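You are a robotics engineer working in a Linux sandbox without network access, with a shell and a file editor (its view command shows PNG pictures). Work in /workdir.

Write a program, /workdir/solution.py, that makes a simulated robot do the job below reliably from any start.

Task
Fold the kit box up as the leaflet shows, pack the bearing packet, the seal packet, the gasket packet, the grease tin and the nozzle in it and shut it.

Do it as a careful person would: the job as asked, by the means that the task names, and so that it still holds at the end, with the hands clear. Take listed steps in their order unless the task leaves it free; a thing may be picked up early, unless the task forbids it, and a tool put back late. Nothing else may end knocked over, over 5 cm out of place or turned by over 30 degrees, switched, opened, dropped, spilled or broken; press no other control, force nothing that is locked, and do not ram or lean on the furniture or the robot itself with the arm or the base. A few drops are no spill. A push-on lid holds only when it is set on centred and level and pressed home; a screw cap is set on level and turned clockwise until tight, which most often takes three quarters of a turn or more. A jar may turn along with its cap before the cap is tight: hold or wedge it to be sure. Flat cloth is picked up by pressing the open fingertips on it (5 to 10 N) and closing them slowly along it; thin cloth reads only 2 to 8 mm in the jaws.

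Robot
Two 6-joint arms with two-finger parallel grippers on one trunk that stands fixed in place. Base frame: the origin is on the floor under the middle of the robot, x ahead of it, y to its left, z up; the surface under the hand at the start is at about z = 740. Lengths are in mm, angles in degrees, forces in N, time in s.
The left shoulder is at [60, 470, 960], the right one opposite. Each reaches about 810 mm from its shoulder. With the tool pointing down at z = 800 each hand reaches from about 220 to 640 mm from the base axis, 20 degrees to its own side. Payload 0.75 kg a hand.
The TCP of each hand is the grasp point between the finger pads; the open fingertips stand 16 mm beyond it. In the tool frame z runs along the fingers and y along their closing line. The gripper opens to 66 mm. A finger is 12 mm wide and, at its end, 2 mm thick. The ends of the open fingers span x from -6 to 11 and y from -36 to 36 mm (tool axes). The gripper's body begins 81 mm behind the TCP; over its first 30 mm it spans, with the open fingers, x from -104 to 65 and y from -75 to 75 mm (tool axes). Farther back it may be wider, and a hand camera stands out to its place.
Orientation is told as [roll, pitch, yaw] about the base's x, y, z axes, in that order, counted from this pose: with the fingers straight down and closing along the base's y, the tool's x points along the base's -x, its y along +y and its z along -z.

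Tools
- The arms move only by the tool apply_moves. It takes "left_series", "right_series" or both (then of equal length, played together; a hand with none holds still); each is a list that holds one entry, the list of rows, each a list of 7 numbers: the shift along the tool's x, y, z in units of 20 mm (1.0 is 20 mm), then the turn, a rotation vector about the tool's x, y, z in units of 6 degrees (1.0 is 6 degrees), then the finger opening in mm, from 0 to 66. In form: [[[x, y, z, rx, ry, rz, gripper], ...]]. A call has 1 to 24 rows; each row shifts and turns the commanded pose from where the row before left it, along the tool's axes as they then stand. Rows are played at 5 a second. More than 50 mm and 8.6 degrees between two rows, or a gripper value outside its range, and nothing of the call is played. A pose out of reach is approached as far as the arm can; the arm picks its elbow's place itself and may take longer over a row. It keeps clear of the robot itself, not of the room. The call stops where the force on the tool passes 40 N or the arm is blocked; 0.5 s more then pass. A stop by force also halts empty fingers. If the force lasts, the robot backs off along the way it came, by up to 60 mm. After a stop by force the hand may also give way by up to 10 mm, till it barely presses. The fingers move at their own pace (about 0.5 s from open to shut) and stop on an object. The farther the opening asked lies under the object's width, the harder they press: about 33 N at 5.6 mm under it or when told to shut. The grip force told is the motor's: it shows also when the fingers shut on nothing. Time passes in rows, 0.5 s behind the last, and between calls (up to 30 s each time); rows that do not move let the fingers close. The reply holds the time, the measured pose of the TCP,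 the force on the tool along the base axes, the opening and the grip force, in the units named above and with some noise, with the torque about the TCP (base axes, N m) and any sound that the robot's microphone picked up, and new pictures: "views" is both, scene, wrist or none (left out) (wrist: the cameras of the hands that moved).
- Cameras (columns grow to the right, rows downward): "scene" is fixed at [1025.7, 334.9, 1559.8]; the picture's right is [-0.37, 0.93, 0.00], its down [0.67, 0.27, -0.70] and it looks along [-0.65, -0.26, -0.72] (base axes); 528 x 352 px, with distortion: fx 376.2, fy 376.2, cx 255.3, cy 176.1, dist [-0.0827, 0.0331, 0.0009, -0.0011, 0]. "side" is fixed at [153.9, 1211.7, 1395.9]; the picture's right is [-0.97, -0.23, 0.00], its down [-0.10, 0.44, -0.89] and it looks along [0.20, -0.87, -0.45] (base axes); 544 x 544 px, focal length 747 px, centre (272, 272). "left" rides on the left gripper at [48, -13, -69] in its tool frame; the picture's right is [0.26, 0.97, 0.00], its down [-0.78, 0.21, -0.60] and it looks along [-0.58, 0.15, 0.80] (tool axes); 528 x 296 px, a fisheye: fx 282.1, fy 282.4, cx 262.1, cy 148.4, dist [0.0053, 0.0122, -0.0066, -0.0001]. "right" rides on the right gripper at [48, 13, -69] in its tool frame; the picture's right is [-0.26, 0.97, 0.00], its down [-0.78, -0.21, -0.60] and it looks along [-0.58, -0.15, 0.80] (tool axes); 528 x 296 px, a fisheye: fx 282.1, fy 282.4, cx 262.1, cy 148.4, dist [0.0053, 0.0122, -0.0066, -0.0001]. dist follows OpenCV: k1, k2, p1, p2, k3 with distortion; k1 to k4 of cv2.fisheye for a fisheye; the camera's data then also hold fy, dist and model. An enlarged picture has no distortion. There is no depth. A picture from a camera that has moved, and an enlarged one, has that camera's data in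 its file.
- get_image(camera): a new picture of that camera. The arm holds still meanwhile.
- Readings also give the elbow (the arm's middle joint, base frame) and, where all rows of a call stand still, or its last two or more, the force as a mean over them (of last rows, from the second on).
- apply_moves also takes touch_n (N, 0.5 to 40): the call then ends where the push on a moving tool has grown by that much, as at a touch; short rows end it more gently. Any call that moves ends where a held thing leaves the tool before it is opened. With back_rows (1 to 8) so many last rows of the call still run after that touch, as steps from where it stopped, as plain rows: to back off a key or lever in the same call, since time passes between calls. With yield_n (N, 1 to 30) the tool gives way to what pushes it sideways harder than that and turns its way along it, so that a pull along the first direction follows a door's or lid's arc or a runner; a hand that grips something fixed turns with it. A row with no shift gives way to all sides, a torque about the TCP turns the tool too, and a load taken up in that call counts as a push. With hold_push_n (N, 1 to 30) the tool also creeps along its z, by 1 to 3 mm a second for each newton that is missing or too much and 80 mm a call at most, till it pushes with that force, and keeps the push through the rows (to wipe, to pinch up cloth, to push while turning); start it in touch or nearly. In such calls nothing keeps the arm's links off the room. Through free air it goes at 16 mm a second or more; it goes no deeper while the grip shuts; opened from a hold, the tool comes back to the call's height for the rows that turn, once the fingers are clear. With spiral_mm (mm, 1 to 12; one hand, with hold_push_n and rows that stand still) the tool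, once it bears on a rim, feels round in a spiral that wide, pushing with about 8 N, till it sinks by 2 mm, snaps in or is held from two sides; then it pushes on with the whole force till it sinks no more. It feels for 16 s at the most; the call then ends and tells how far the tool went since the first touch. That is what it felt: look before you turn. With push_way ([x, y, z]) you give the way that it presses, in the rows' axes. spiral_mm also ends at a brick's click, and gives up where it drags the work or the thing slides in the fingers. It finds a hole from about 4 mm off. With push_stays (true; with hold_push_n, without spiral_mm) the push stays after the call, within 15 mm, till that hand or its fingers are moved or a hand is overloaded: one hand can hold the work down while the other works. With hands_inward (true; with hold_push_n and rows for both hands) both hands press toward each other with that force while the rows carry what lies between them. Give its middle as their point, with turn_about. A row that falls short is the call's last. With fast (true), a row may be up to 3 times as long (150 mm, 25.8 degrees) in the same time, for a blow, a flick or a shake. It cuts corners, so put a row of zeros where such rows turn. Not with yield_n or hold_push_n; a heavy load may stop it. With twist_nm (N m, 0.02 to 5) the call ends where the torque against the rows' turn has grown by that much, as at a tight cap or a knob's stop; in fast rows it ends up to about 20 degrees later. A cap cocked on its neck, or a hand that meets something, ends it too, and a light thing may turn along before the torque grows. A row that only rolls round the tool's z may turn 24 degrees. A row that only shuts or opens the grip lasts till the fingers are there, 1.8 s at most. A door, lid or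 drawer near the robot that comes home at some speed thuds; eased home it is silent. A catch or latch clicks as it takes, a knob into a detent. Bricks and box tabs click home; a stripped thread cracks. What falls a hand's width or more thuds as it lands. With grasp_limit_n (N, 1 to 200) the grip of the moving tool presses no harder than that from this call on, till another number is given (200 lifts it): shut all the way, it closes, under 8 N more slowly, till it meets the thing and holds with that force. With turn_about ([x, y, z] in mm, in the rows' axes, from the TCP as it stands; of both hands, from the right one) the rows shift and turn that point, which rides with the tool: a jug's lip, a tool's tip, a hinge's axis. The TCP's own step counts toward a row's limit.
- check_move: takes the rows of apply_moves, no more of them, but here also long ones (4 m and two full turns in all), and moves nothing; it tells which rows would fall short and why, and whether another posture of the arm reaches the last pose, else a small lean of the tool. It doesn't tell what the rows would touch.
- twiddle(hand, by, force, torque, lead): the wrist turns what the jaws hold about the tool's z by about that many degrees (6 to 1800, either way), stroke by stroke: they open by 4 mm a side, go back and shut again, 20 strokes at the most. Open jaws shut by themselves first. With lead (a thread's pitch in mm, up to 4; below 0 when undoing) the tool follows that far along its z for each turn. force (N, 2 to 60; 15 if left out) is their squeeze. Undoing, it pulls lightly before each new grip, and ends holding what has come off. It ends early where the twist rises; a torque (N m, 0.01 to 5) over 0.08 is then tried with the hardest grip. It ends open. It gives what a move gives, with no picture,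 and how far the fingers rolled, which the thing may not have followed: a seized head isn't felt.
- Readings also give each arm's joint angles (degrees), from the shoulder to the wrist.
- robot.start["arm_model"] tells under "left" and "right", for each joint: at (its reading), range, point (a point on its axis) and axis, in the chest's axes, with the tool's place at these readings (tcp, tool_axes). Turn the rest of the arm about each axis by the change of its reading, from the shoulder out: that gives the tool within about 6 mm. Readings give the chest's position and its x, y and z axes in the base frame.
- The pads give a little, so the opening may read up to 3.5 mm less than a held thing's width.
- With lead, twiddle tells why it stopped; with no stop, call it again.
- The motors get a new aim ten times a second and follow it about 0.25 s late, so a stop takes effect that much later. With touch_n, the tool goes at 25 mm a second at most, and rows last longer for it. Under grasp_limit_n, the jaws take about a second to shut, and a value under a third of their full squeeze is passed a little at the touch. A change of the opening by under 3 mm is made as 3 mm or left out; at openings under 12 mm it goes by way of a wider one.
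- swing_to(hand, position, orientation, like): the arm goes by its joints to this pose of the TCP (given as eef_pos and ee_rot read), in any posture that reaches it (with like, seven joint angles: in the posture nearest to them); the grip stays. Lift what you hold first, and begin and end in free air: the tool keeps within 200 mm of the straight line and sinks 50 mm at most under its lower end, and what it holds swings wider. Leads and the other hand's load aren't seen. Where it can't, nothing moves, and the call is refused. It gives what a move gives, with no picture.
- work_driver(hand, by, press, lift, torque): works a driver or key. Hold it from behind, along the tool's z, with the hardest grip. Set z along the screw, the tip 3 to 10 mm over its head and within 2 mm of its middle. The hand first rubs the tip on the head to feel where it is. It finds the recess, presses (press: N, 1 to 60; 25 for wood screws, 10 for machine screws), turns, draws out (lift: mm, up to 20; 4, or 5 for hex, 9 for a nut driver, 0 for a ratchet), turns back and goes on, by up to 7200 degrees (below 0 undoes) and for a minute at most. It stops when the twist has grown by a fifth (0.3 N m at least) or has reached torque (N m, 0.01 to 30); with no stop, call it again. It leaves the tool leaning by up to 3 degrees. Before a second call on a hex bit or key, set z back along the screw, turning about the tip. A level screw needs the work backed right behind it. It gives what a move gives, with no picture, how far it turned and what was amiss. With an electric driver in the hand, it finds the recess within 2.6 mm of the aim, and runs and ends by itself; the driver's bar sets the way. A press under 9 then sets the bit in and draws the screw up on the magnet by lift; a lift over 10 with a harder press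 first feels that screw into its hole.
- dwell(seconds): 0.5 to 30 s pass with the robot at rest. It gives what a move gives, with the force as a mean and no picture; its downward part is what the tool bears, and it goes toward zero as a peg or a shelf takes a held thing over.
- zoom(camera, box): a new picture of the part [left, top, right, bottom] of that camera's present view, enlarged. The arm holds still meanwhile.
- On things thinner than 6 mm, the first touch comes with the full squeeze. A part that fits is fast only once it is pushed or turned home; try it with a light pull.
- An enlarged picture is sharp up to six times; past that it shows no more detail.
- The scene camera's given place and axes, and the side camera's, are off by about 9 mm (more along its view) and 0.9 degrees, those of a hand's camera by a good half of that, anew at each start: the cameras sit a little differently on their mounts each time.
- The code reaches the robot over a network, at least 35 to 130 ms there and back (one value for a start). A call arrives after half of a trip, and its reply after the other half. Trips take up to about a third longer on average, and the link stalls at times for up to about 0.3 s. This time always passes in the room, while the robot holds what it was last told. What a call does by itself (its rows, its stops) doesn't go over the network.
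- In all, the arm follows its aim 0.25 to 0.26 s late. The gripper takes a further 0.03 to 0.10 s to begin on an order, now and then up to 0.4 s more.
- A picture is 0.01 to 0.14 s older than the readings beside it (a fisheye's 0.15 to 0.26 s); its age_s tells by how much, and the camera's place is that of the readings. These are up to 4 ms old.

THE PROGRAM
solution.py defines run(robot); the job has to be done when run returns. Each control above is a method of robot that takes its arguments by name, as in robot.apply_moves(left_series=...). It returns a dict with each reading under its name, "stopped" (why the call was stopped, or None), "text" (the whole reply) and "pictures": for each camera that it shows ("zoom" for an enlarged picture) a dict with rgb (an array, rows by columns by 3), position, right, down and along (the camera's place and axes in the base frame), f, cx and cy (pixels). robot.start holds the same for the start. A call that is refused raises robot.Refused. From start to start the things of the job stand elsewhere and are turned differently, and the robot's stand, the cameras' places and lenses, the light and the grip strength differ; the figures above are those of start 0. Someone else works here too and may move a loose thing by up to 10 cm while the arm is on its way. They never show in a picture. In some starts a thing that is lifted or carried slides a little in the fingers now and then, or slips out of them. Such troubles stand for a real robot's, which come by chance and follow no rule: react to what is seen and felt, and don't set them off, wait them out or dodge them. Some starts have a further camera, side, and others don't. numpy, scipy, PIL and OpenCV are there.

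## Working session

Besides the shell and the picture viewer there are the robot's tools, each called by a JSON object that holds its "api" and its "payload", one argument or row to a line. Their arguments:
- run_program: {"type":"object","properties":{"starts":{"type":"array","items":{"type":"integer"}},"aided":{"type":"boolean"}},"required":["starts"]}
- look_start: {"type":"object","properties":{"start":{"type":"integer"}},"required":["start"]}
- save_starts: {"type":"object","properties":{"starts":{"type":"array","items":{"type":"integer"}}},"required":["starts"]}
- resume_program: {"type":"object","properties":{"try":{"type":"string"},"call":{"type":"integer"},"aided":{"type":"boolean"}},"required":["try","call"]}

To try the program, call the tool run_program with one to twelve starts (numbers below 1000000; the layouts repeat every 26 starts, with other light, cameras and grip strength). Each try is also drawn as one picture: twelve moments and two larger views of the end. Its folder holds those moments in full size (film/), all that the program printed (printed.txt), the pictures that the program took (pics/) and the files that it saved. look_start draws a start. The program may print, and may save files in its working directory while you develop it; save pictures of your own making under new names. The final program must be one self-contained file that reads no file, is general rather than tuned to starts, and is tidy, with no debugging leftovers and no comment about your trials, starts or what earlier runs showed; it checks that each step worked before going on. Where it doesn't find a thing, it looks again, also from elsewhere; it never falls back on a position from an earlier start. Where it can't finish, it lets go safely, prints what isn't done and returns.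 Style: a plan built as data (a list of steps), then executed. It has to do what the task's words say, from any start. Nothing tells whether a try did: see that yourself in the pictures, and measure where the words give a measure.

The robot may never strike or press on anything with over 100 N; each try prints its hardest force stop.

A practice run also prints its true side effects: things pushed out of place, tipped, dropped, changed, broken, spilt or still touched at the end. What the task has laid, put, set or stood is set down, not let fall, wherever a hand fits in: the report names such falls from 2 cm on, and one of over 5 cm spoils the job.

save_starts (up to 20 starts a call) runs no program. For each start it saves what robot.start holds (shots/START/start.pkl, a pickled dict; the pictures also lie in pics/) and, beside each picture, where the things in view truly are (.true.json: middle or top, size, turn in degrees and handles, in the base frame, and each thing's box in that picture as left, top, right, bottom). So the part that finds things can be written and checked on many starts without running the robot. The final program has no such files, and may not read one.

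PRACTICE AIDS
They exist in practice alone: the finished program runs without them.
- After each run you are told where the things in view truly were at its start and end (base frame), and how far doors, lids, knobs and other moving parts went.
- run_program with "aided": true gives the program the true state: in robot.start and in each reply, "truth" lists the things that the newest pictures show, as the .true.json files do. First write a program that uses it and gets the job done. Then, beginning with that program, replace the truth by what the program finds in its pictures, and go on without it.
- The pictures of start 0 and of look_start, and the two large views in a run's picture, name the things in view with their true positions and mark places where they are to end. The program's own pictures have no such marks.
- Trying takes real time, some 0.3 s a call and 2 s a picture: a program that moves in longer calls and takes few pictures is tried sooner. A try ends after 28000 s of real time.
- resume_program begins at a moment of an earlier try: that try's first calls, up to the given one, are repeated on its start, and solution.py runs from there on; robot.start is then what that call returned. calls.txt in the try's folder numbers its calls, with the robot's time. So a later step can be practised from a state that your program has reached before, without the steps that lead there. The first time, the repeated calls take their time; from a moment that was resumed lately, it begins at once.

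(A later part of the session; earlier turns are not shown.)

```bash
cd /workdir && ls dev tmp runs && wc -l dev/*.py && cat dev/core.py dev/box.py
```

```text
dev:
base0.py
base1.py
box.py
build.sh
calib.py
core.py
devkit.py
flat.py
fold.py
vision.py

runs:
003_start23
004_start23
005_start13
006_start0
007_start3
007_start6
008_start3
008_start6
009_start0
009_start3
010_start0
011_start0
012_start0
013_start0
014_start0
015_start0
016_start0
017_start0
018_start0
019_start0
020_start0
021_start0
022_start0
023_start0
024_start0
025_start0
026_start0
027_start0
028_start0
029_start0
030_start0
031_start0
032_start0

tmp:
an.py
cal.py
e.py
fing.py
fits.pkl
m.png
mont.py
ov.py
ov0.png
ov1.png
ov2.png
rect.png
rect.py
stiff.py
t.py
top.py
   31 dev/base0.py
  113 dev/base1.py
   62 dev/box.py
   48 dev/calib.py
  309 dev/core.py
  110 dev/devkit.py
   49 dev/flat.py
  112 dev/fold.py
  204 dev/vision.py
 1038 total
import cv2
import numpy as np
from scipy import ndimage
from scipy.optimize import least_squares
from scipy.spatial.transform import Rotation

# ---------------------------------------------------------------- geometry

EX, EY, EZ = np.eye(3)
DOWN = np.diag([-1.0, 1.0, -1.0])
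MIRROR = np.diag([1.0, -1.0, 1.0])
BENCH_Z = 740.0


class Failed(Exception):
    """A step that could not be done."""


def vec(*values):
    return np.array(values, float)


def unit(v):
    v = np.asarray(v, float)
    return v / np.linalg.norm(v)


def turn_by(rotvec):
    """Rotation matrix of a rotation vector in degrees."""
    return cv2.Rodrigues(np.radians(np.asarray(rotvec, float)))[0]


def turn(axis, degrees):
    return turn_by(np.asarray(axis, float) * degrees)


def turn_of(matrix):
    """Rotation vector in degrees of a rotation matrix."""
    return np.degrees(Rotation.from_matrix(matrix).as_rotvec())


def wrap(degrees):
    return (degrees + 180.0) % 360.0 - 180.0


def cos_sin(degrees):
    return np.cos(np.radians(degrees)), np.sin(np.radians(degrees))


def tool_axes(along, eye):
    """Tool orientation with the fingers along one direction and the camera's side toward another."""
    z = unit(along)
    x = unit(eye - z * np.dot(eye, z))
    return np.column_stack([x, np.cross(z, x), z])


class Pose:
    """A rigid frame: origin p and axes R (columns)."""

    def __init__(self, p, R):
        self.p, self.R = np.asarray(p, float), R

    def __mul__(self, other):
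        return Pose(self.p + self.R @ other.p, self.R @ other.R)

    def __call__(self, points):
        return np.asarray(points, float) @ self.R.T + self.p

    def inverse(self):
        return Pose(-self.R.T @ self.p, self.R.T)

    def shifted(self, shift):
        return Pose(self.p + shift, self.R)

    def nudged(self, six):
        """Shifted, and turned about its own origin, along the outer axes."""
        return Pose(self.p + six[:3], turn_by(six[3:]) @ self.R)

    def minus(self, other):
        return np.r_[self.p - other.p, turn_of(self.R @ other.R.T)]

    def about(self, point, axis, degrees):
        R = turn(axis, degrees)
        return Pose(point + R @ (self.p - point), R @ self.R)


def on_bench(x, y, yaw):
    return Pose([x, y, BENCH_Z], turn(EZ, yaw))


def placed(point, R, spot):
    """The tool pose of orientation R that has the tool's own point 'spot' at 'point'."""
    return Pose(np.asarray(point, float) - R @ spot, R)


# ---------------------------------------------------------------- the arms

SHOULDER = vec(60, -470, 960)
FLANGE = turn(EY, -90) @ DOWN
JOINT_LOW = vec(-170, -95, 22, -170, -100, -170)
JOINT_HIGH = vec(170, 67, 174, 170, 121, 170)
JOINT_FRICTION = vec(0.26, 0.75, 0.54, 0.27, 0.16, 0.42)
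JOINT_STIFFNESS = vec(0.75, 4.6, 3.96, 1.36, 0.65, 0.18)
JOINT_PACE = vec(4, 4, 5, 7, 6, 7)
TIP = vec(3.3, 0, 16)
NO_PUSH = np.zeros(3)


def forward(hand, q):
    waist = turn(EZ, q[0])
    forearm = waist @ turn(EY, q[1] + q[2] - 90)
    wrist = SHOULDER + waist @ turn(EY, q[1]) @ vec(60, 0, 300) + 300 * forearm[:, 0]
    R = forearm @ turn(EX, q[3]) @ turn(EY, q[4]) @ turn(EX, q[5]) @ FLANGE
    p = wrist + 200 * R[:, 2]
    return Pose(p, R) if hand == "right" else Pose(MIRROR @ p, MIRROR @ R @ MIRROR)


def inverse(hand, pose, near=None):
    """Joint angles for a tool pose, the wrist as near to 'near' as can be; None out of reach."""
    p, R = (pose.p, pose.R) if hand == "right" else (MIRROR @ pose.p, MIRROR @ pose.R @ MIRROR)
    wrist = p - 200 * R[:, 2] - SHOULDER
    upper, span = np.hypot(60, 300), np.linalg.norm(wrist)
    if not 60 < span < upper + 299:
        return None
    lift = np.degrees(np.arcsin(wrist[2] / span) + np.arccos((upper**2 + span**2 - 9e4) / (2 * upper * span)))
    bend = np.degrees(np.arccos((upper**2 + 9e4 - span**2) / (600 * upper)))
    q = [np.degrees(np.arctan2(wrist[1], wrist[0])), 78.69 - lift, 191.31 - bend]
    M = (turn(EZ, q[0]) @ turn(EY, q[1] + q[2] - 90)).T @ R @ FLANGE.T
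    roll, pitch, spin = np.degrees([np.arctan2(M[1, 0], -M[2, 0]), np.arccos(np.clip(M[0, 0], -1, 1)),
                                    np.arctan2(M[0, 1], M[0, 2])])
    ways = [np.r_[q, roll, pitch, spin], np.r_[q, wrap(roll + 180), -pitch, wrap(spin + 180)]]
    return min(ways, key=lambda way: abs(way[3] - (0 if near is None else near[3])))


def sag(q):
    """How far the joints hang behind their command under the arm's weight."""
    upper = 0.306 * np.sin(np.radians(q[1] + 11.3))
    fore = 0.3 * np.cos(np.radians(q[1] + q[2] - 90))
    hand = 0.2 * forward("right", np.r_[0, q[1:]]).R[0, 2]
    return vec(0, 0.13 + 3.83 * upper + 0.59 * fore + 0.56 * hand, -0.26 + 2.93 * fore + 1.2 * hand, 0, 0, 0)


def give(hand, q, force):
    """How far the joints give way while the fingertips push with a force."""
    here = forward(hand, q)(TIP)
    levers = np.array([forward(hand, q + 0.01 * e)(TIP) - here for e in np.eye(6)]) / np.radians(0.01) / 1000
    return levers @ force / JOINT_STIFFNESS


class Arm:
    """One arm: what it reads, what it has been told, and the errors that calibration has found in it."""

    def __init__(self, name):
        self.name = name
        self.sign = 1 if name == "left" else -1
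        self.shoulder = SHOULDER * (1, -self.sign, 1)
        self.errors = np.zeros(18)
        self.side = np.zeros(6)
        self.trim = np.zeros(6)
        self.grip = self.width = 66.0
        self.push = NO_PUSH
        self.lost = True
        self.reading = self.goal = self.command = self.force = self.squeeze = None

    def read(self, reply):
        q = np.delete(np.array(reply[self.name + "_joint angles"], float), 2)
        told = Pose(reply[self.name + "_eef_pos"],
                    Rotation.from_euler("xyz", reply[self.name + "_ee_rot"], degrees=True).as_matrix() @ DOWN)
        here = forward(self.name, q)
        weight = vec(10, 10, 10, 20, 20, 20)
        slopes = np.column_stack([forward(self.name, q + 0.01 * e).minus(here) * 100 * weight for e in np.eye(6)])
        self.reading = q + np.linalg.solve(slopes.T @ slopes + 400 * np.eye(6), slopes.T @ (told.minus(here) * weight))
        self.width = reply[self.name + "_width"]
        self.squeeze = reply[self.name + "_gripper_force"]
        self.force = np.array(reply[self.name + "_wrist_force"], float)

    def joints(self):
        return self.reading + self.errors[:6] - self.errors[12:] * self.side

    def pose(self):
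        """Where the tool truly is."""
        return forward(self.name, self.joints())

    def target(self):
        """Where the tool was last sent."""
        return forward(self.name, self.goal)

    def mount(self, errors=None):
        """The hand camera in the tool frame."""
        s = self.sign
        along = unit(vec(-0.577, 0.153 * s, 0.802))
        right = unit(np.cross(along, EZ)) * (1 if np.cross(along, EZ)[1] > 0 else -1)
        nominal = Pose([48, -13 * s, -69], np.column_stack([right, np.cross(along, right), along]))
        return nominal.nudged((self.errors if errors is None else errors)[6:12])

    def solve(self, pose, near=None):
        q = inverse(self.name, pose, self.goal if near is None else near)
        if q is None or np.any(q - self.errors[:6] < JOINT_LOW) or np.any(q - self.errors[:6] > JOINT_HIGH):
            return None
        return q

    def rows_to(self, q, grip, push=NO_PUSH):
        """Rows that bring the joints truly to q: the command leads by the sag, the play, the friction and the push."""
        self.side = np.clip(self.side + (q - self.goal) / 0.06, -1, 1)
        self.goal, self.grip, self.push = q, grip, push
        lead = (JOINT_FRICTION + self.errors[12:]) * self.side - sag(q) + self.trim
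        if np.any(push):
            lead = lead + give(self.name, q, push)
        aim = forward(self.name, q - self.errors[:6] + lead)
        shift, spin = aim.p - self.command.p, turn_of(self.command.R.T @ aim.R)
        count = max(1, int(np.ceil(max(np.linalg.norm(shift) / 49, np.linalg.norm(spin) / 8.5))))
        rows = []
        for i in range(count):
            axes = self.command.R @ turn_by(spin * i / count)
            rows.append([float(v) for v in np.r_[axes.T @ shift / count / 20, spin / count / 6, grip]])
        self.command = aim
        return rows


class Rig:
    """Both arms, moved in true coordinates."""

    def __init__(self, robot):
        self.robot = robot
        self.left, self.right = self.arms = Arm("left"), Arm("right")
        self.heard = ""
        self.take(robot.start)

    def take(self, reply):
        self.reply = reply
        self.heard += reply["text"]
        for arm in self.arms:
            arm.read(reply)

    def swing(self, arm, pose):
        """Go through free air to a pose; this also fixes the command, which rows can only shift."""
        q = arm.solve(pose, np.zeros(6))
        before = arm.joints()
        arm.command = forward(arm.name, q - arm.errors[:6] - sag(q))
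        orientation = Rotation.from_matrix(arm.command.R @ DOWN).as_euler("xyz", degrees=True)
        self.take(self.robot.swing_to(hand=arm.name, position=arm.command.p.tolist(), orientation=orientation.tolist(),
                                      like=np.insert(q, 2, 0).tolist()))
        arm.side, arm.trim, arm.push, arm.lost = np.sign(q - before), np.zeros(6), NO_PUSH, False
        arm.goal = arm.joints()

    def play(self, tracks, rest=0, **options):
        """Play {arm: [(joint angles, opening), ...]}, a row each, both arms in step."""
        series = {arm: [] for arm in tracks}
        for i in range(max(map(len, tracks.values())) + rest):
            steps = {arm: arm.rows_to(*track[min(i, len(track) - 1)]) for arm, track in tracks.items()}
            for arm, rows in steps.items():
                series[arm] += rows + [[0.0] * 6 + [arm.grip]] * (max(map(len, steps.values())) - len(rows))
        for i in range(0, len(next(iter(series.values()))), 24):
            self.take(self.robot.apply_moves(**{arm.name + "_series": [rows[i:i + 24]] for arm, rows in series.items()},
                                             **options))
            if self.reply["stopped"] or "out of reach" in self.reply["text"]:
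                for arm in tracks:
                    arm.goal, arm.push, arm.lost = arm.joints(), NO_PUSH, True
                    arm.command = forward(arm.name, arm.reading - sag(arm.goal))
                return False
        return True

    def line(self, arm, poses, grip=None, pace=20.0, spin=6.0, push=NO_PUSH):
        """The track along straight lines through poses, at so many mm and degrees a row."""
        track, here, q, pushed = [], arm.target(), arm.goal, arm.push
        grips = grip if isinstance(grip, list) else [arm.grip if grip is None else grip] * len(poses)
        for pose, opening, force in zip(poses, grips, push if isinstance(push, list) else [push] * len(poses)):
            step = pose.minus(here)
            count = max(1, int(np.ceil(max(np.linalg.norm(step[:3]) / pace, np.linalg.norm(step[3:]) / spin,
                                           np.linalg.norm(force - pushed) / 3) - 0.01)))
            for i in range(1, count + 1):
                q = arm.solve(here.nudged(step * i / count), q)
                if q is None:
                    raise Failed(f"the {arm.name} hand can't reach {pose.p.round()}")
                track.append((q, float(opening), pushed + (force - pushed) * i / count))
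            here, pushed = pose, force
        return track

    def arc(self, arm, pose, grip=None):
        """The track to a pose along which all joints turn evenly."""
        q = arm.solve(pose, np.zeros(6))
        if q is None:
            raise Failed(f"the {arm.name} hand can't reach {pose.p.round()}")
        shares = np.linspace(0, 1, 13)
        way = [forward(arm.name, arm.goal + (q - arm.goal) * share) for share in shares]
        steps = np.array([b.minus(a) for a, b in zip(way, way[1:])])
        count = int(np.ceil(max(np.max(np.abs(q - arm.goal) / JOINT_PACE), 12 * np.linalg.norm(steps[:, :3], axis=1).max() / 38,
                                12 * np.linalg.norm(steps[:, 3:], axis=1).max() / 7.5, 1)))
        arm.trim = np.zeros(6)
        return [(arm.goal + (q - arm.goal) * i / count, arm.grip if grip is None else float(grip)) for i in range(1, count + 1)]

    def move(self, arm, poses, grip=None, pace=20.0, spin=6.0, push=NO_PUSH, **options):
        return self.play({arm: self.line(arm, poses if isinstance(poses, list) else [poses], grip, pace, spin, push)}, **options)

    def travel(self, arm, pose, grip=None, rest=0):
        if arm.lost:
            self.swing(arm, arm.pose().shifted(15 * EZ))
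        return self.play({arm: self.arc(arm, pose, grip)}, rest)

    def settle(self, arm, within=0.8):
        """In free air, take out what the joints still miss of their goal."""
        for _ in range(3):
            if np.linalg.norm(arm.pose().p - arm.target().p) < within:
                return
            miss = arm.goal - arm.reading - arm.errors[:6] + arm.errors[12:] * arm.side
            goal, arm.goal = arm.goal, arm.goal - miss
            arm.trim += np.where(np.abs(miss) > 0.12, miss, miss * (miss * arm.side > 0))
            arm.goal = np.where(np.abs(miss) > 0.12, arm.goal, goal)
            self.play({arm: [(goal, arm.grip)]}, rest=1)


# ---------------------------------------------------------------- the box

CARD = 3.0
SIDES = {1: "left", -1: "right"}


def both_halves(half):
    return half + [(-x, y) for x, y in half[::-1]]


def panel_table():
    """For each panel: its parent, a point of its crease, the way to its free edge and its outline, all in the flat blank."""
    table = {
        "base": (None, None, None, both_halves([(86.5, 81.5), (86.5, -81.5)])),
        "front wall": ("base", (0, 81.5), (0, 1), both_halves([(87.7, 81.5), (87.7, 128.5)])),
        "wall top": ("front wall", (0, 128.5), (0, 1), both_halves([(83, 128.5), (83, 135.3)])),
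        "inner wall": ("wall top", (0, 135.3), (0, 1),
                       both_halves([(83, 135.3), (80.7, 180), (65, 180), (63, 183), (32, 183), (30, 180)])),
        "back wall": ("base", (0, -81.5), (0, -1), both_halves([(86.5, -81.5), (86.5, -129)])),
        "lid": ("back wall", (0, -129), (0, -1), both_halves([(82.3, -129), (82.3, -282.6)])),
        "lid flap": ("lid", (0, -282.6), (0, -1), both_halves([(77, -282.6), (65.7, -321.5)]))}
    for s, word in SIDES.items():
        for name, parent, (x, y), (dx, dy), outline in [
                ("side", "base", (86.5, 0), (1, 0), [(86.5, 78.6), (133.2, 78.6), (133.2, -78.6), (86.5, -78.6)]),
                ("front ear", word + " side", (110.5, 78.6), (0, 1),
                 [(89.6, 78.6), (89.6, 137.7), (121.5, 137.7), (131.5, 118), (131.5, 78.6)]),
                ("back ear", word + " side", (110.5, -78.6), (0, -1),
                 [(89.6, -78.6), (89.6, -132.7), (121.5, -132.7), (131.5, -113), (131.5, -78.6)]),
                ("wing", "lid", (82.3, -220), (1, 0), [(82.3, -135.5), (90, -137), (100.5, -146.5), (111, -160),
                                                       (121, -178), (121, -260.6), (82.3, -275.3)])]:
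            table[f"{word} {name}"] = (parent, (s * x, y), (s * dx, dy), [(s * x, y) for x, y in outline])
    return table


PANELS = panel_table()
FLAPS = list(PANELS)[1:]
FLAP_WIDTH = {"side": 46.7, "wing": 38.7, "flap": 38.9, "wall": 44.7, "top": 51.5}


class Box:
    """The box as last seen: its place on the bench and the angle of each crease."""

    def __init__(self, place, angles=None):
        self.place = np.array(place, float)
        self.angles = dict(angles or dict.fromkeys(FLAPS, 0.0))

    def frames(self):
        """For each panel the pose that takes it from the flat blank to where it is."""
        frames = {"base": on_bench(*self.place)}
        for name in FLAPS:
            parent, point, out, _ = PANELS[name]
            fold = Pose(np.zeros(3), np.eye(3)).about(vec(*point, CARD / 2), vec(out[1], -out[0], 0), self.angles[name])
            frames[name] = frames[parent] * fold
        return frames

    def at(self, x, y, z=0.0):
        return on_bench(*self.place)(vec(x, y, z))

    def way(self, x, y, z=0.0):
        return turn(EZ, self.place[2]) @ vec(x, y, z)
```

```bash
cd /workdir && cat dev/fold.py dev/devkit.py dev/build.sh dev/calib.py && cat tmp/e.py
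```

```text
# ---------------------------------------------------------------- folding a flap that lies on the bench

RECESS = 5.8
HOVER = 75.0
LEVEL = -2.7
SQUEEZES = [11, 18, 30, 24, 30, 30, 14, 30]


def rest_angle(peak):
    """The angle that a crease springs back to."""
    return 0.6 * max(peak - 12, 0)


class Straddle:
    """A hand over a crease: one fingertip presses the panel inside it, the other works the flap.

    The hand rolls about the pressing fingertip, which stands 'inside' mm from the crease."""

    def __init__(self, rig, arm, box, name, eye, along=0.0):
        self.rig, self.arm, self.eye = rig, arm, eye
        _, point, out, _ = PANELS[name]
        self.crease, self.out = box.at(*point) + along * eye, box.way(*out)
        self.width, self.angle = FLAP_WIDTH[name.split()[-1]], max(box.angles[name], 0)
        self.press = float(np.clip(25 - 11 * self.out @ unit((arm.shoulder - self.crease) * (1, 1, 0)), 17, 36))
        self.inside = self.roll = 0.0

    def pose(self, roll, opening, height=CARD):
        c, s = cos_sin(roll)
        tip = self.crease - self.inside * self.out + height * EZ
        return placed(tip + (c * self.out + s * EZ) * opening / 2, tool_axes(s * self.out - c * EZ, self.eye), TIP)

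    def edge(self, roll, angle):
        """The flap's outer corner, across the jaws and up the fingers from the pressing fingertip."""
        (c, s), (cr, sr) = cos_sin(angle), cos_sin(roll)
        corner = vec(self.inside + self.width * c + s * CARD / 2, self.width * s - (1 + c) * CARD / 2)
        return corner @ (cr, sr), corner @ (-sr, cr)

    def opening(self, roll, angle):
        """The opening at which the outer finger holds the flap at this angle."""
        across, up = self.edge(roll, angle)
        at_edge = across - np.tan(np.radians(RECESS)) * max(up, 0)
        if angle < roll + 80:
            return at_edge
        c, s = cos_sin(angle)
        return max(at_edge, (self.inside * s + CARD / 2 * (1 + c)) / max(cos_sin(angle - roll)[1], 0.05))

    def carried(self, roll):
        """The stage at this roll while the flap's edge doesn't slide on the finger."""
        angles = np.arange(self.angle, 110)
        angle = np.interp(self.edge(LEVEL, self.angle)[1], [self.edge(roll, a)[1] for a in angles], angles)
        return roll, self.opening(roll, angle)

    def go(self, stages, press, grip=None, lead=0.0, **options):
        """Move through (roll, opening) stages; the fingers are told 'grip', or 'lead' mm less than the opening."""
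        self.roll = stages[-1][0]
        grips = [float(np.clip(opening - lead, 0, 66)) for _, opening in stages] if grip is None else grip
        track = self.rig.line(self.arm, [self.pose(*stage) for stage in stages], grips, pace=8, spin=4.5, push=-press * EZ)
        return self.rig.play({self.arm: track}, **options)

    def land(self, inside, press):
        self.inside = inside
        self.rig.travel(self.arm, self.pose(0, 66, HOVER), 66)
        self.rig.move(self.arm, self.pose(LEVEL, 66, 10), 66)
        self.rig.settle(self.arm, 1.5)
        return self.go([(LEVEL, 66)], 0) and self.go([(LEVEL, 66)], press)

    def leave(self):
        """Ease the press, open the fingers about the pressing one, roll back and rise."""
        width = self.arm.width
        self.go([(self.roll, width)], 9, lead=1)
        self.go([(self.roll, opening) for opening in np.linspace(width, 66, int((66 - width) / 4) + 2)[1:]] + [(0, 66)], 9)
        self.rig.move(self.arm, [self.pose(0, 66), self.pose(0, 66, HOVER)], 66)

    def break_crease(self, squeeze):
        """Catch the edge of a flap that lies nearly flat and roll it up."""
        arm = self.arm
        if self.land(63 - self.opening(LEVEL, self.angle) + self.inside, self.press):
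            self.go([self.carried(LEVEL)], self.press, 46, rest=5, grasp_limit_n=9)
            caught = arm.width
            self.go([self.carried(roll) for roll in np.r_[-2, -2, np.arange(-1, 16, 1.5)]], self.press, caught - 12, grasp_limit_n=squeeze)
            log("   caught", caught, arm.width, arm.squeeze)
            if arm.squeeze > 3 and not arm.lost:
                self.go([self.carried(roll) for roll in np.arange(16, 33, 2.0)], self.press, arm.width - 14, grasp_limit_n=10)
        self.leave()

    def fold(self, peak):
        """Close the fingers on a flap that stands clear of the bench till it is bent to 'peak', or as far as the jaws allow."""
        inside = min(34, 62 - self.opening(LEVEL, self.angle) + self.inside)
        peak = min(peak, 60 + 3 * inside)
        if self.land(inside, min(self.press, 24)):
            way = np.r_[np.linspace((LEVEL, self.angle), (30, min(self.angle + 50, peak - 20)), 11), np.linspace((30, self.angle + 50), (30, peak), 9)[1:]]
            stages = [(roll, self.opening(roll, angle)) for roll, angle in way]
            self.go(stages, min(self.press, 24), lead=2, rest=2, grasp_limit_n=16)
            log("   folded", round(inside), peak, self.arm.width, round(stages[-1][1], 1), self.arm.squeeze, truth_now(self.rig, self.arm))
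        self.leave()


def raise_flap(job, arm, name, eye, along, peak):
    """Work a flap that lies on the bench till it rests as one does that was bent to 'peak'."""
    squeezes = iter(SQUEEZES)
    for _ in range(12):
        hand = Straddle(job.rig, arm, job.box, name, job.box.way(*eye), along)
        if hand.angle > rest_angle(peak) - 6:
            return
        if hand.angle < 17:
            hand.break_crease(next(squeezes, 30) if hand.angle < 3 else 12)
        else:
            hand.fold(peak)
        job.look(arm, name)
    raise Failed(f"the {name} doesn't stay up")


# ---------------------------------------------------------------- DEV ONLY
import pickle, time, os
np.set_printoptions(precision=1, suppress=True, linewidth=220)
def log(*a):
    with open('log.txt','a') as f: print(*a,file=f)
SHORT={'left side':'LS','right side':'RS','left front ear':'LFE','right front ear':'RFE','left back ear':'LBE','right back ear':'RBE','front wall':'FW','wall top':'WT','inner wall':'IW','back wall':'BW','lid':'LID','left lid wing':'LW','right lid wing':'RW','lid flap':'FL'}
def truth_str(tr):
    o=[]
    for t in tr or []:
        if t['name']=='kit box': o.insert(0,f"box{[int(v) for v in t['centre']]} y{wrap(t['yaw']+180):.0f} t{t['tilt']}")
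        elif 'now' in t and abs(t['now'])>=1: o.append(f"{SHORT[t['name'][8:]]}={t['now']:.0f}")
    return ' '.join(o[:1]+sorted(o[1:]))
class Spy:
    """wraps the robot, counts calls, keeps replies"""
    def __init__(s,robot): s.r=robot;s.start=robot.start;s.Refused=robot.Refused;s.n=0;s.calls=[];s.truth=robot.start.get('truth')
    def __getattr__(s,name):
        def f(**kw):
            r=getattr(s.r,name)(**kw);s.n+=1;s.truth=r.get('truth',s.truth)
            s.calls.append((name,kw,{k:v for k,v in r.items() if k!='pictures'}))
            if name in('apply_moves','swing_to','dwell'):
                ex=[x for x in r['text'].split('\n') if not x.startswith(('left_','right_','chest','t:','left joints','right joints','stops so far'))]
                if ex or r['stopped']: log('   !!',s.n,*[e[:130] for e in ex])
            return r
        return f
def true_box(rig):
    t={t['name']:t for t in rig.robot.truth}['kit box'];return on_bench(t['centre'][0],t['centre'][1],t['yaw']+180)
def show(rig,arm,tag='',spot=(0,0,0),box=None):
    box=box or true_box(rig);P=arm.pose();T=arm.target();inv=box.inverse()
    log(rig.robot.n,tag,arm.name[0],'at',inv(P(spot)),'e',inv.R@(P(spot)-T(spot)),'F',inv.R@arm.force,'w',arm.width,'|',truth_str(rig.robot.truth))
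def snap(rig,P,half=150,cam='scene',tag=''):
    v=View(rig.scene if cam=='scene' else rig.side);u=v.project(np.array([P]))[0];w=half*v.lens['f']/np.linalg.norm(P-v.pose.p)
    r=rig.robot.zoom(camera=cam,box=[int(u[0]-w),int(u[1]-w*.66),int(u[0]+w),int(u[1]+w*.66)])
    log(rig.robot.n,'snap',tag,truth_str(r.get('truth')))
def pic(rig,arm,tag=''):
    r=rig.robot.get_image(camera=arm.name);p=r['pictures'][arm.name]
    log(rig.robot.n,'pic',tag,arm.name[0],truth_str(r.get('truth')))
    rig.shots.append((rig.robot.n,arm.name,p,arm.pose()*arm.mount(),arm.pose(),arm.width,r.get('truth')))
def checkpoint(rig,name,extra=None):
    rig.take(rig.robot.dwell(seconds=0.5))
    st={a.name:{k:((v.p,v.R) if isinstance(v,Pose) else v) for k,v in a.__dict__.items()} for a in rig.arms}
    pickle.dump((st,rig.scene,rig.side,rig.robot.n,extra),open(f'ck_{name}.pkl','wb'));log('CHECKPOINT',name,'call',rig.robot.n)
def restore(rig,blob):
    st,rig.scene,rig.side,rig.robot.n,extra=pickle.loads(blob)
    for a in rig.arms:
        a.lost=False;a.__dict__.update(st[a.name]);a.command=Pose(*a.command)
    return extra
def dev_rig(robot):
    rig=Rig(Spy(robot));rig.shots=[]
    rig.scene=robot.start['pictures'].get('scene');rig.side=robot.start['pictures'].get('side');return rig
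def finish(rig):
    pickle.dump(rig.robot.calls,open('calls.pkl','wb'))
    pickle.dump([(n,h,p,(c.p,c.R),(t.p,t.R),w,tr) for n,h,p,c,t,w,tr in rig.shots],open('shots.pkl','wb'))
def run(robot):
    rig=dev_rig(robot)
    try: experiment(rig)
    except Exception:
        import traceback;log(traceback.format_exc())
    finish(rig)
def resume(rig,path):
    return restore(rig,open('/workdir/runs/'+path,'rb').read())
def lean(toward,deg):
    """fingers' direction: down, pointing by deg toward a horizontal direction"""
    return unit(np.asarray(toward,float))*np.sin(np.radians(deg))-EZ*np.cos(np.radians(deg))
def ramp(rig,goals,n=3,rest=1,**kw):
    """goals {arm:(pose,grip,push)} reached together in n rows"""
    tracks={}
    for arm,(pose,grip,push) in goals.items():
        here,q=arm.target(),arm.goal;step=(pose or here).minus(here);tr=[]
        for i in range(1,n+1):
            q=arm.solve(here.nudged(step*i/n),q)
            if q is None: raise Failed('reach')
            tr.append((q,float(arm.grip+(grip-arm.grip)*i/n),arm.push+(push-arm.push)*i/n))
        tracks[arm]=tr
    return rig.play(tracks,rest,**kw)
def angle(rig,short):
    for t in rig.robot.truth:
        if 'now' in t and SHORT[t['name'][8:]]==short: return t['now']
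def moved(rig,box0,true0):
    """calibrated box frame after the true box moved"""
    return box0*true0.inverse()*true_box(rig)
def truth_now(rig,arm):
    if rig.robot.truth is None: return ''
    rig.robot.get_image(camera=arm.name);return truth_str(rig.robot.truth)
def tbox(rig):
    """aided: box frame in calibrated coordinates"""
    return rig.gauge*true_box(rig)

class TrueJob:
    """aided stand-in for the tracker"""
    def __init__(s,rig,path):
        s.rig=rig;ex=resume(rig,path)
        if isinstance(ex,dict): rig.gauge=Pose(*ex['gauge']);s.box=Box(ex['place'],ex['angles'])
        else: rig.gauge=on_bench(*ex)*true_box(rig).inverse();s.box=Box(ex)
    def update(s):
        b=tbox(s.rig);s.box.place=vec(b.p[0],b.p[1],np.degrees(np.arctan2(b.R[1,0],b.R[0,0])))
        for t in s.rig.robot.truth:
            if 'now' in t: s.box.angles[t['name'][8:].replace('lid wing','wing')]=t['now']
    def look(s,arm,name=None,view=True):
        rig=s.rig
        if view:
            for d,sl in((290,-15),(260,-10),(230,0)):
                pose=look_pose(arm,s.box.at(0,-10 if name not in('lid','lid flap','left wing','right wing') else -170),d,-55*arm.sign,sl)
                if arm.solve(pose,np.zeros(6)) is not None: break
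            rig.travel(arm,pose,66,rest=1)
        pic(rig,arm,name);s.update()
    def scene(s,tag=''):
        r=s.rig.robot.get_image(camera='scene');s.update();snap(s.rig,s.box.at(0,0,20),170,tag=tag)
    def save(s,name): checkpoint(s.rig,name,dict(gauge=(s.rig.gauge.p,s.rig.gauge.R),place=s.box.place,angles=s.box.angles))
#!/bin/bash
cd /workdir; cat dev/core.py dev/box.py dev/vision.py dev/calib.py dev/fold.py dev/devkit.py "$@" > solution.py; python3 -m py_compile solution.py


def rest_pose(arm):
    return Pose([290, 400 * arm.sign, 960], DOWN)


def look_pose(arm, point, distance, heading, slant, roll=0.0):
    """A tool pose whose camera sees 'point' above the fingertips, from 'distance' away."""
    R = turn(EZ, heading) @ turn(EY, slant) @ turn(EX, roll) @ DOWN
    mount = arm.mount()
    return Pose(point - R @ (mount.p + distance * mount.R @ unit(vec(0, -0.1, 1))), R)


CALIBRATION_LOOKS = [(0, 0, 300, 0), (-55, -10, 260, 12), (-110, -5, 240, -10), (-150, -25, 230, 15), (-60, -25, 215, -20),
                     (20, -15, 230, 10)]


def calibrate(rig):
    for arm in rig.arms:
        rig.swing(arm, rest_pose(arm))
    place, score = find_blank([View(rig.robot.get_image(camera="scene")["pictures"]["scene"])])
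    log("blank", place, score)
    looks, fingers = [], []
    for arm in rig.arms:
        for k, (heading, slant, distance, roll) in enumerate(CALIBRATION_LOOKS):
            box = on_bench(*place)
            point = max((box(vec(0, y, 0)) for y in (20, -130)), key=lambda p: p[1] * arm.sign)
            for tilt in range(0, 60, 5):
                pose = look_pose(arm, point, distance, heading * arm.sign, slant, roll * arm.sign)
                pose = pose.about(point, np.cross(EZ, unit((point - vec(60, 470 * arm.sign, 0)) * (1, 1, 0))), -tilt)
                if arm.solve(pose, np.zeros(6)) is not None:
                    break
            rig.travel(arm, pose, 66, rest=1)
            view = View(rig.robot.get_image(camera=arm.name)["pictures"][arm.name])
            if k == 0:
                offset, information, share = fit_fingers(view, arm.mount(np.zeros(18)), arm.width)
                fingers.append((arm, offset, whitener(information, vec(0.3, 0.3, 0.3, 0.1, 0.1, 0.1))))
                arm.errors[6:12] = offset
                log("fingers", offset, share)
            doubt = vec(15, 15, 15, 4, 4, 4) / (1 + k)**0.5
            camera, information, count, share = fit_blank(view, box.inverse() * arm.pose() * arm.mount(), doubt)
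            log("look", k, tilt, pose.p, count, round(share, 2), camera.minus(box.inverse() * arm.pose() * arm.mount()), "track", arm.pose().minus(pose))
            if count > 60 and share > 0.5:
                looks.append((arm, arm.reading, arm.side, camera, whitener(information, LOOK_SLOP)))
                place, misses = solve_errors(rig.arms, place, looks, fingers)
        rig.travel(arm, rest_pose(arm))
        log(arm.name, place, arm.errors.round(2).tolist(), misses.std())
    return place
def experiment(rig):
    job=TrueJob(rig,'009_start0/ck_cal.pkl');L,R=rig.left,rig.right
    for nm in('right side','left side'):
        raise_flap(job,L,nm,(0,1),40,138)
    job.scene();job.save('sides')
```

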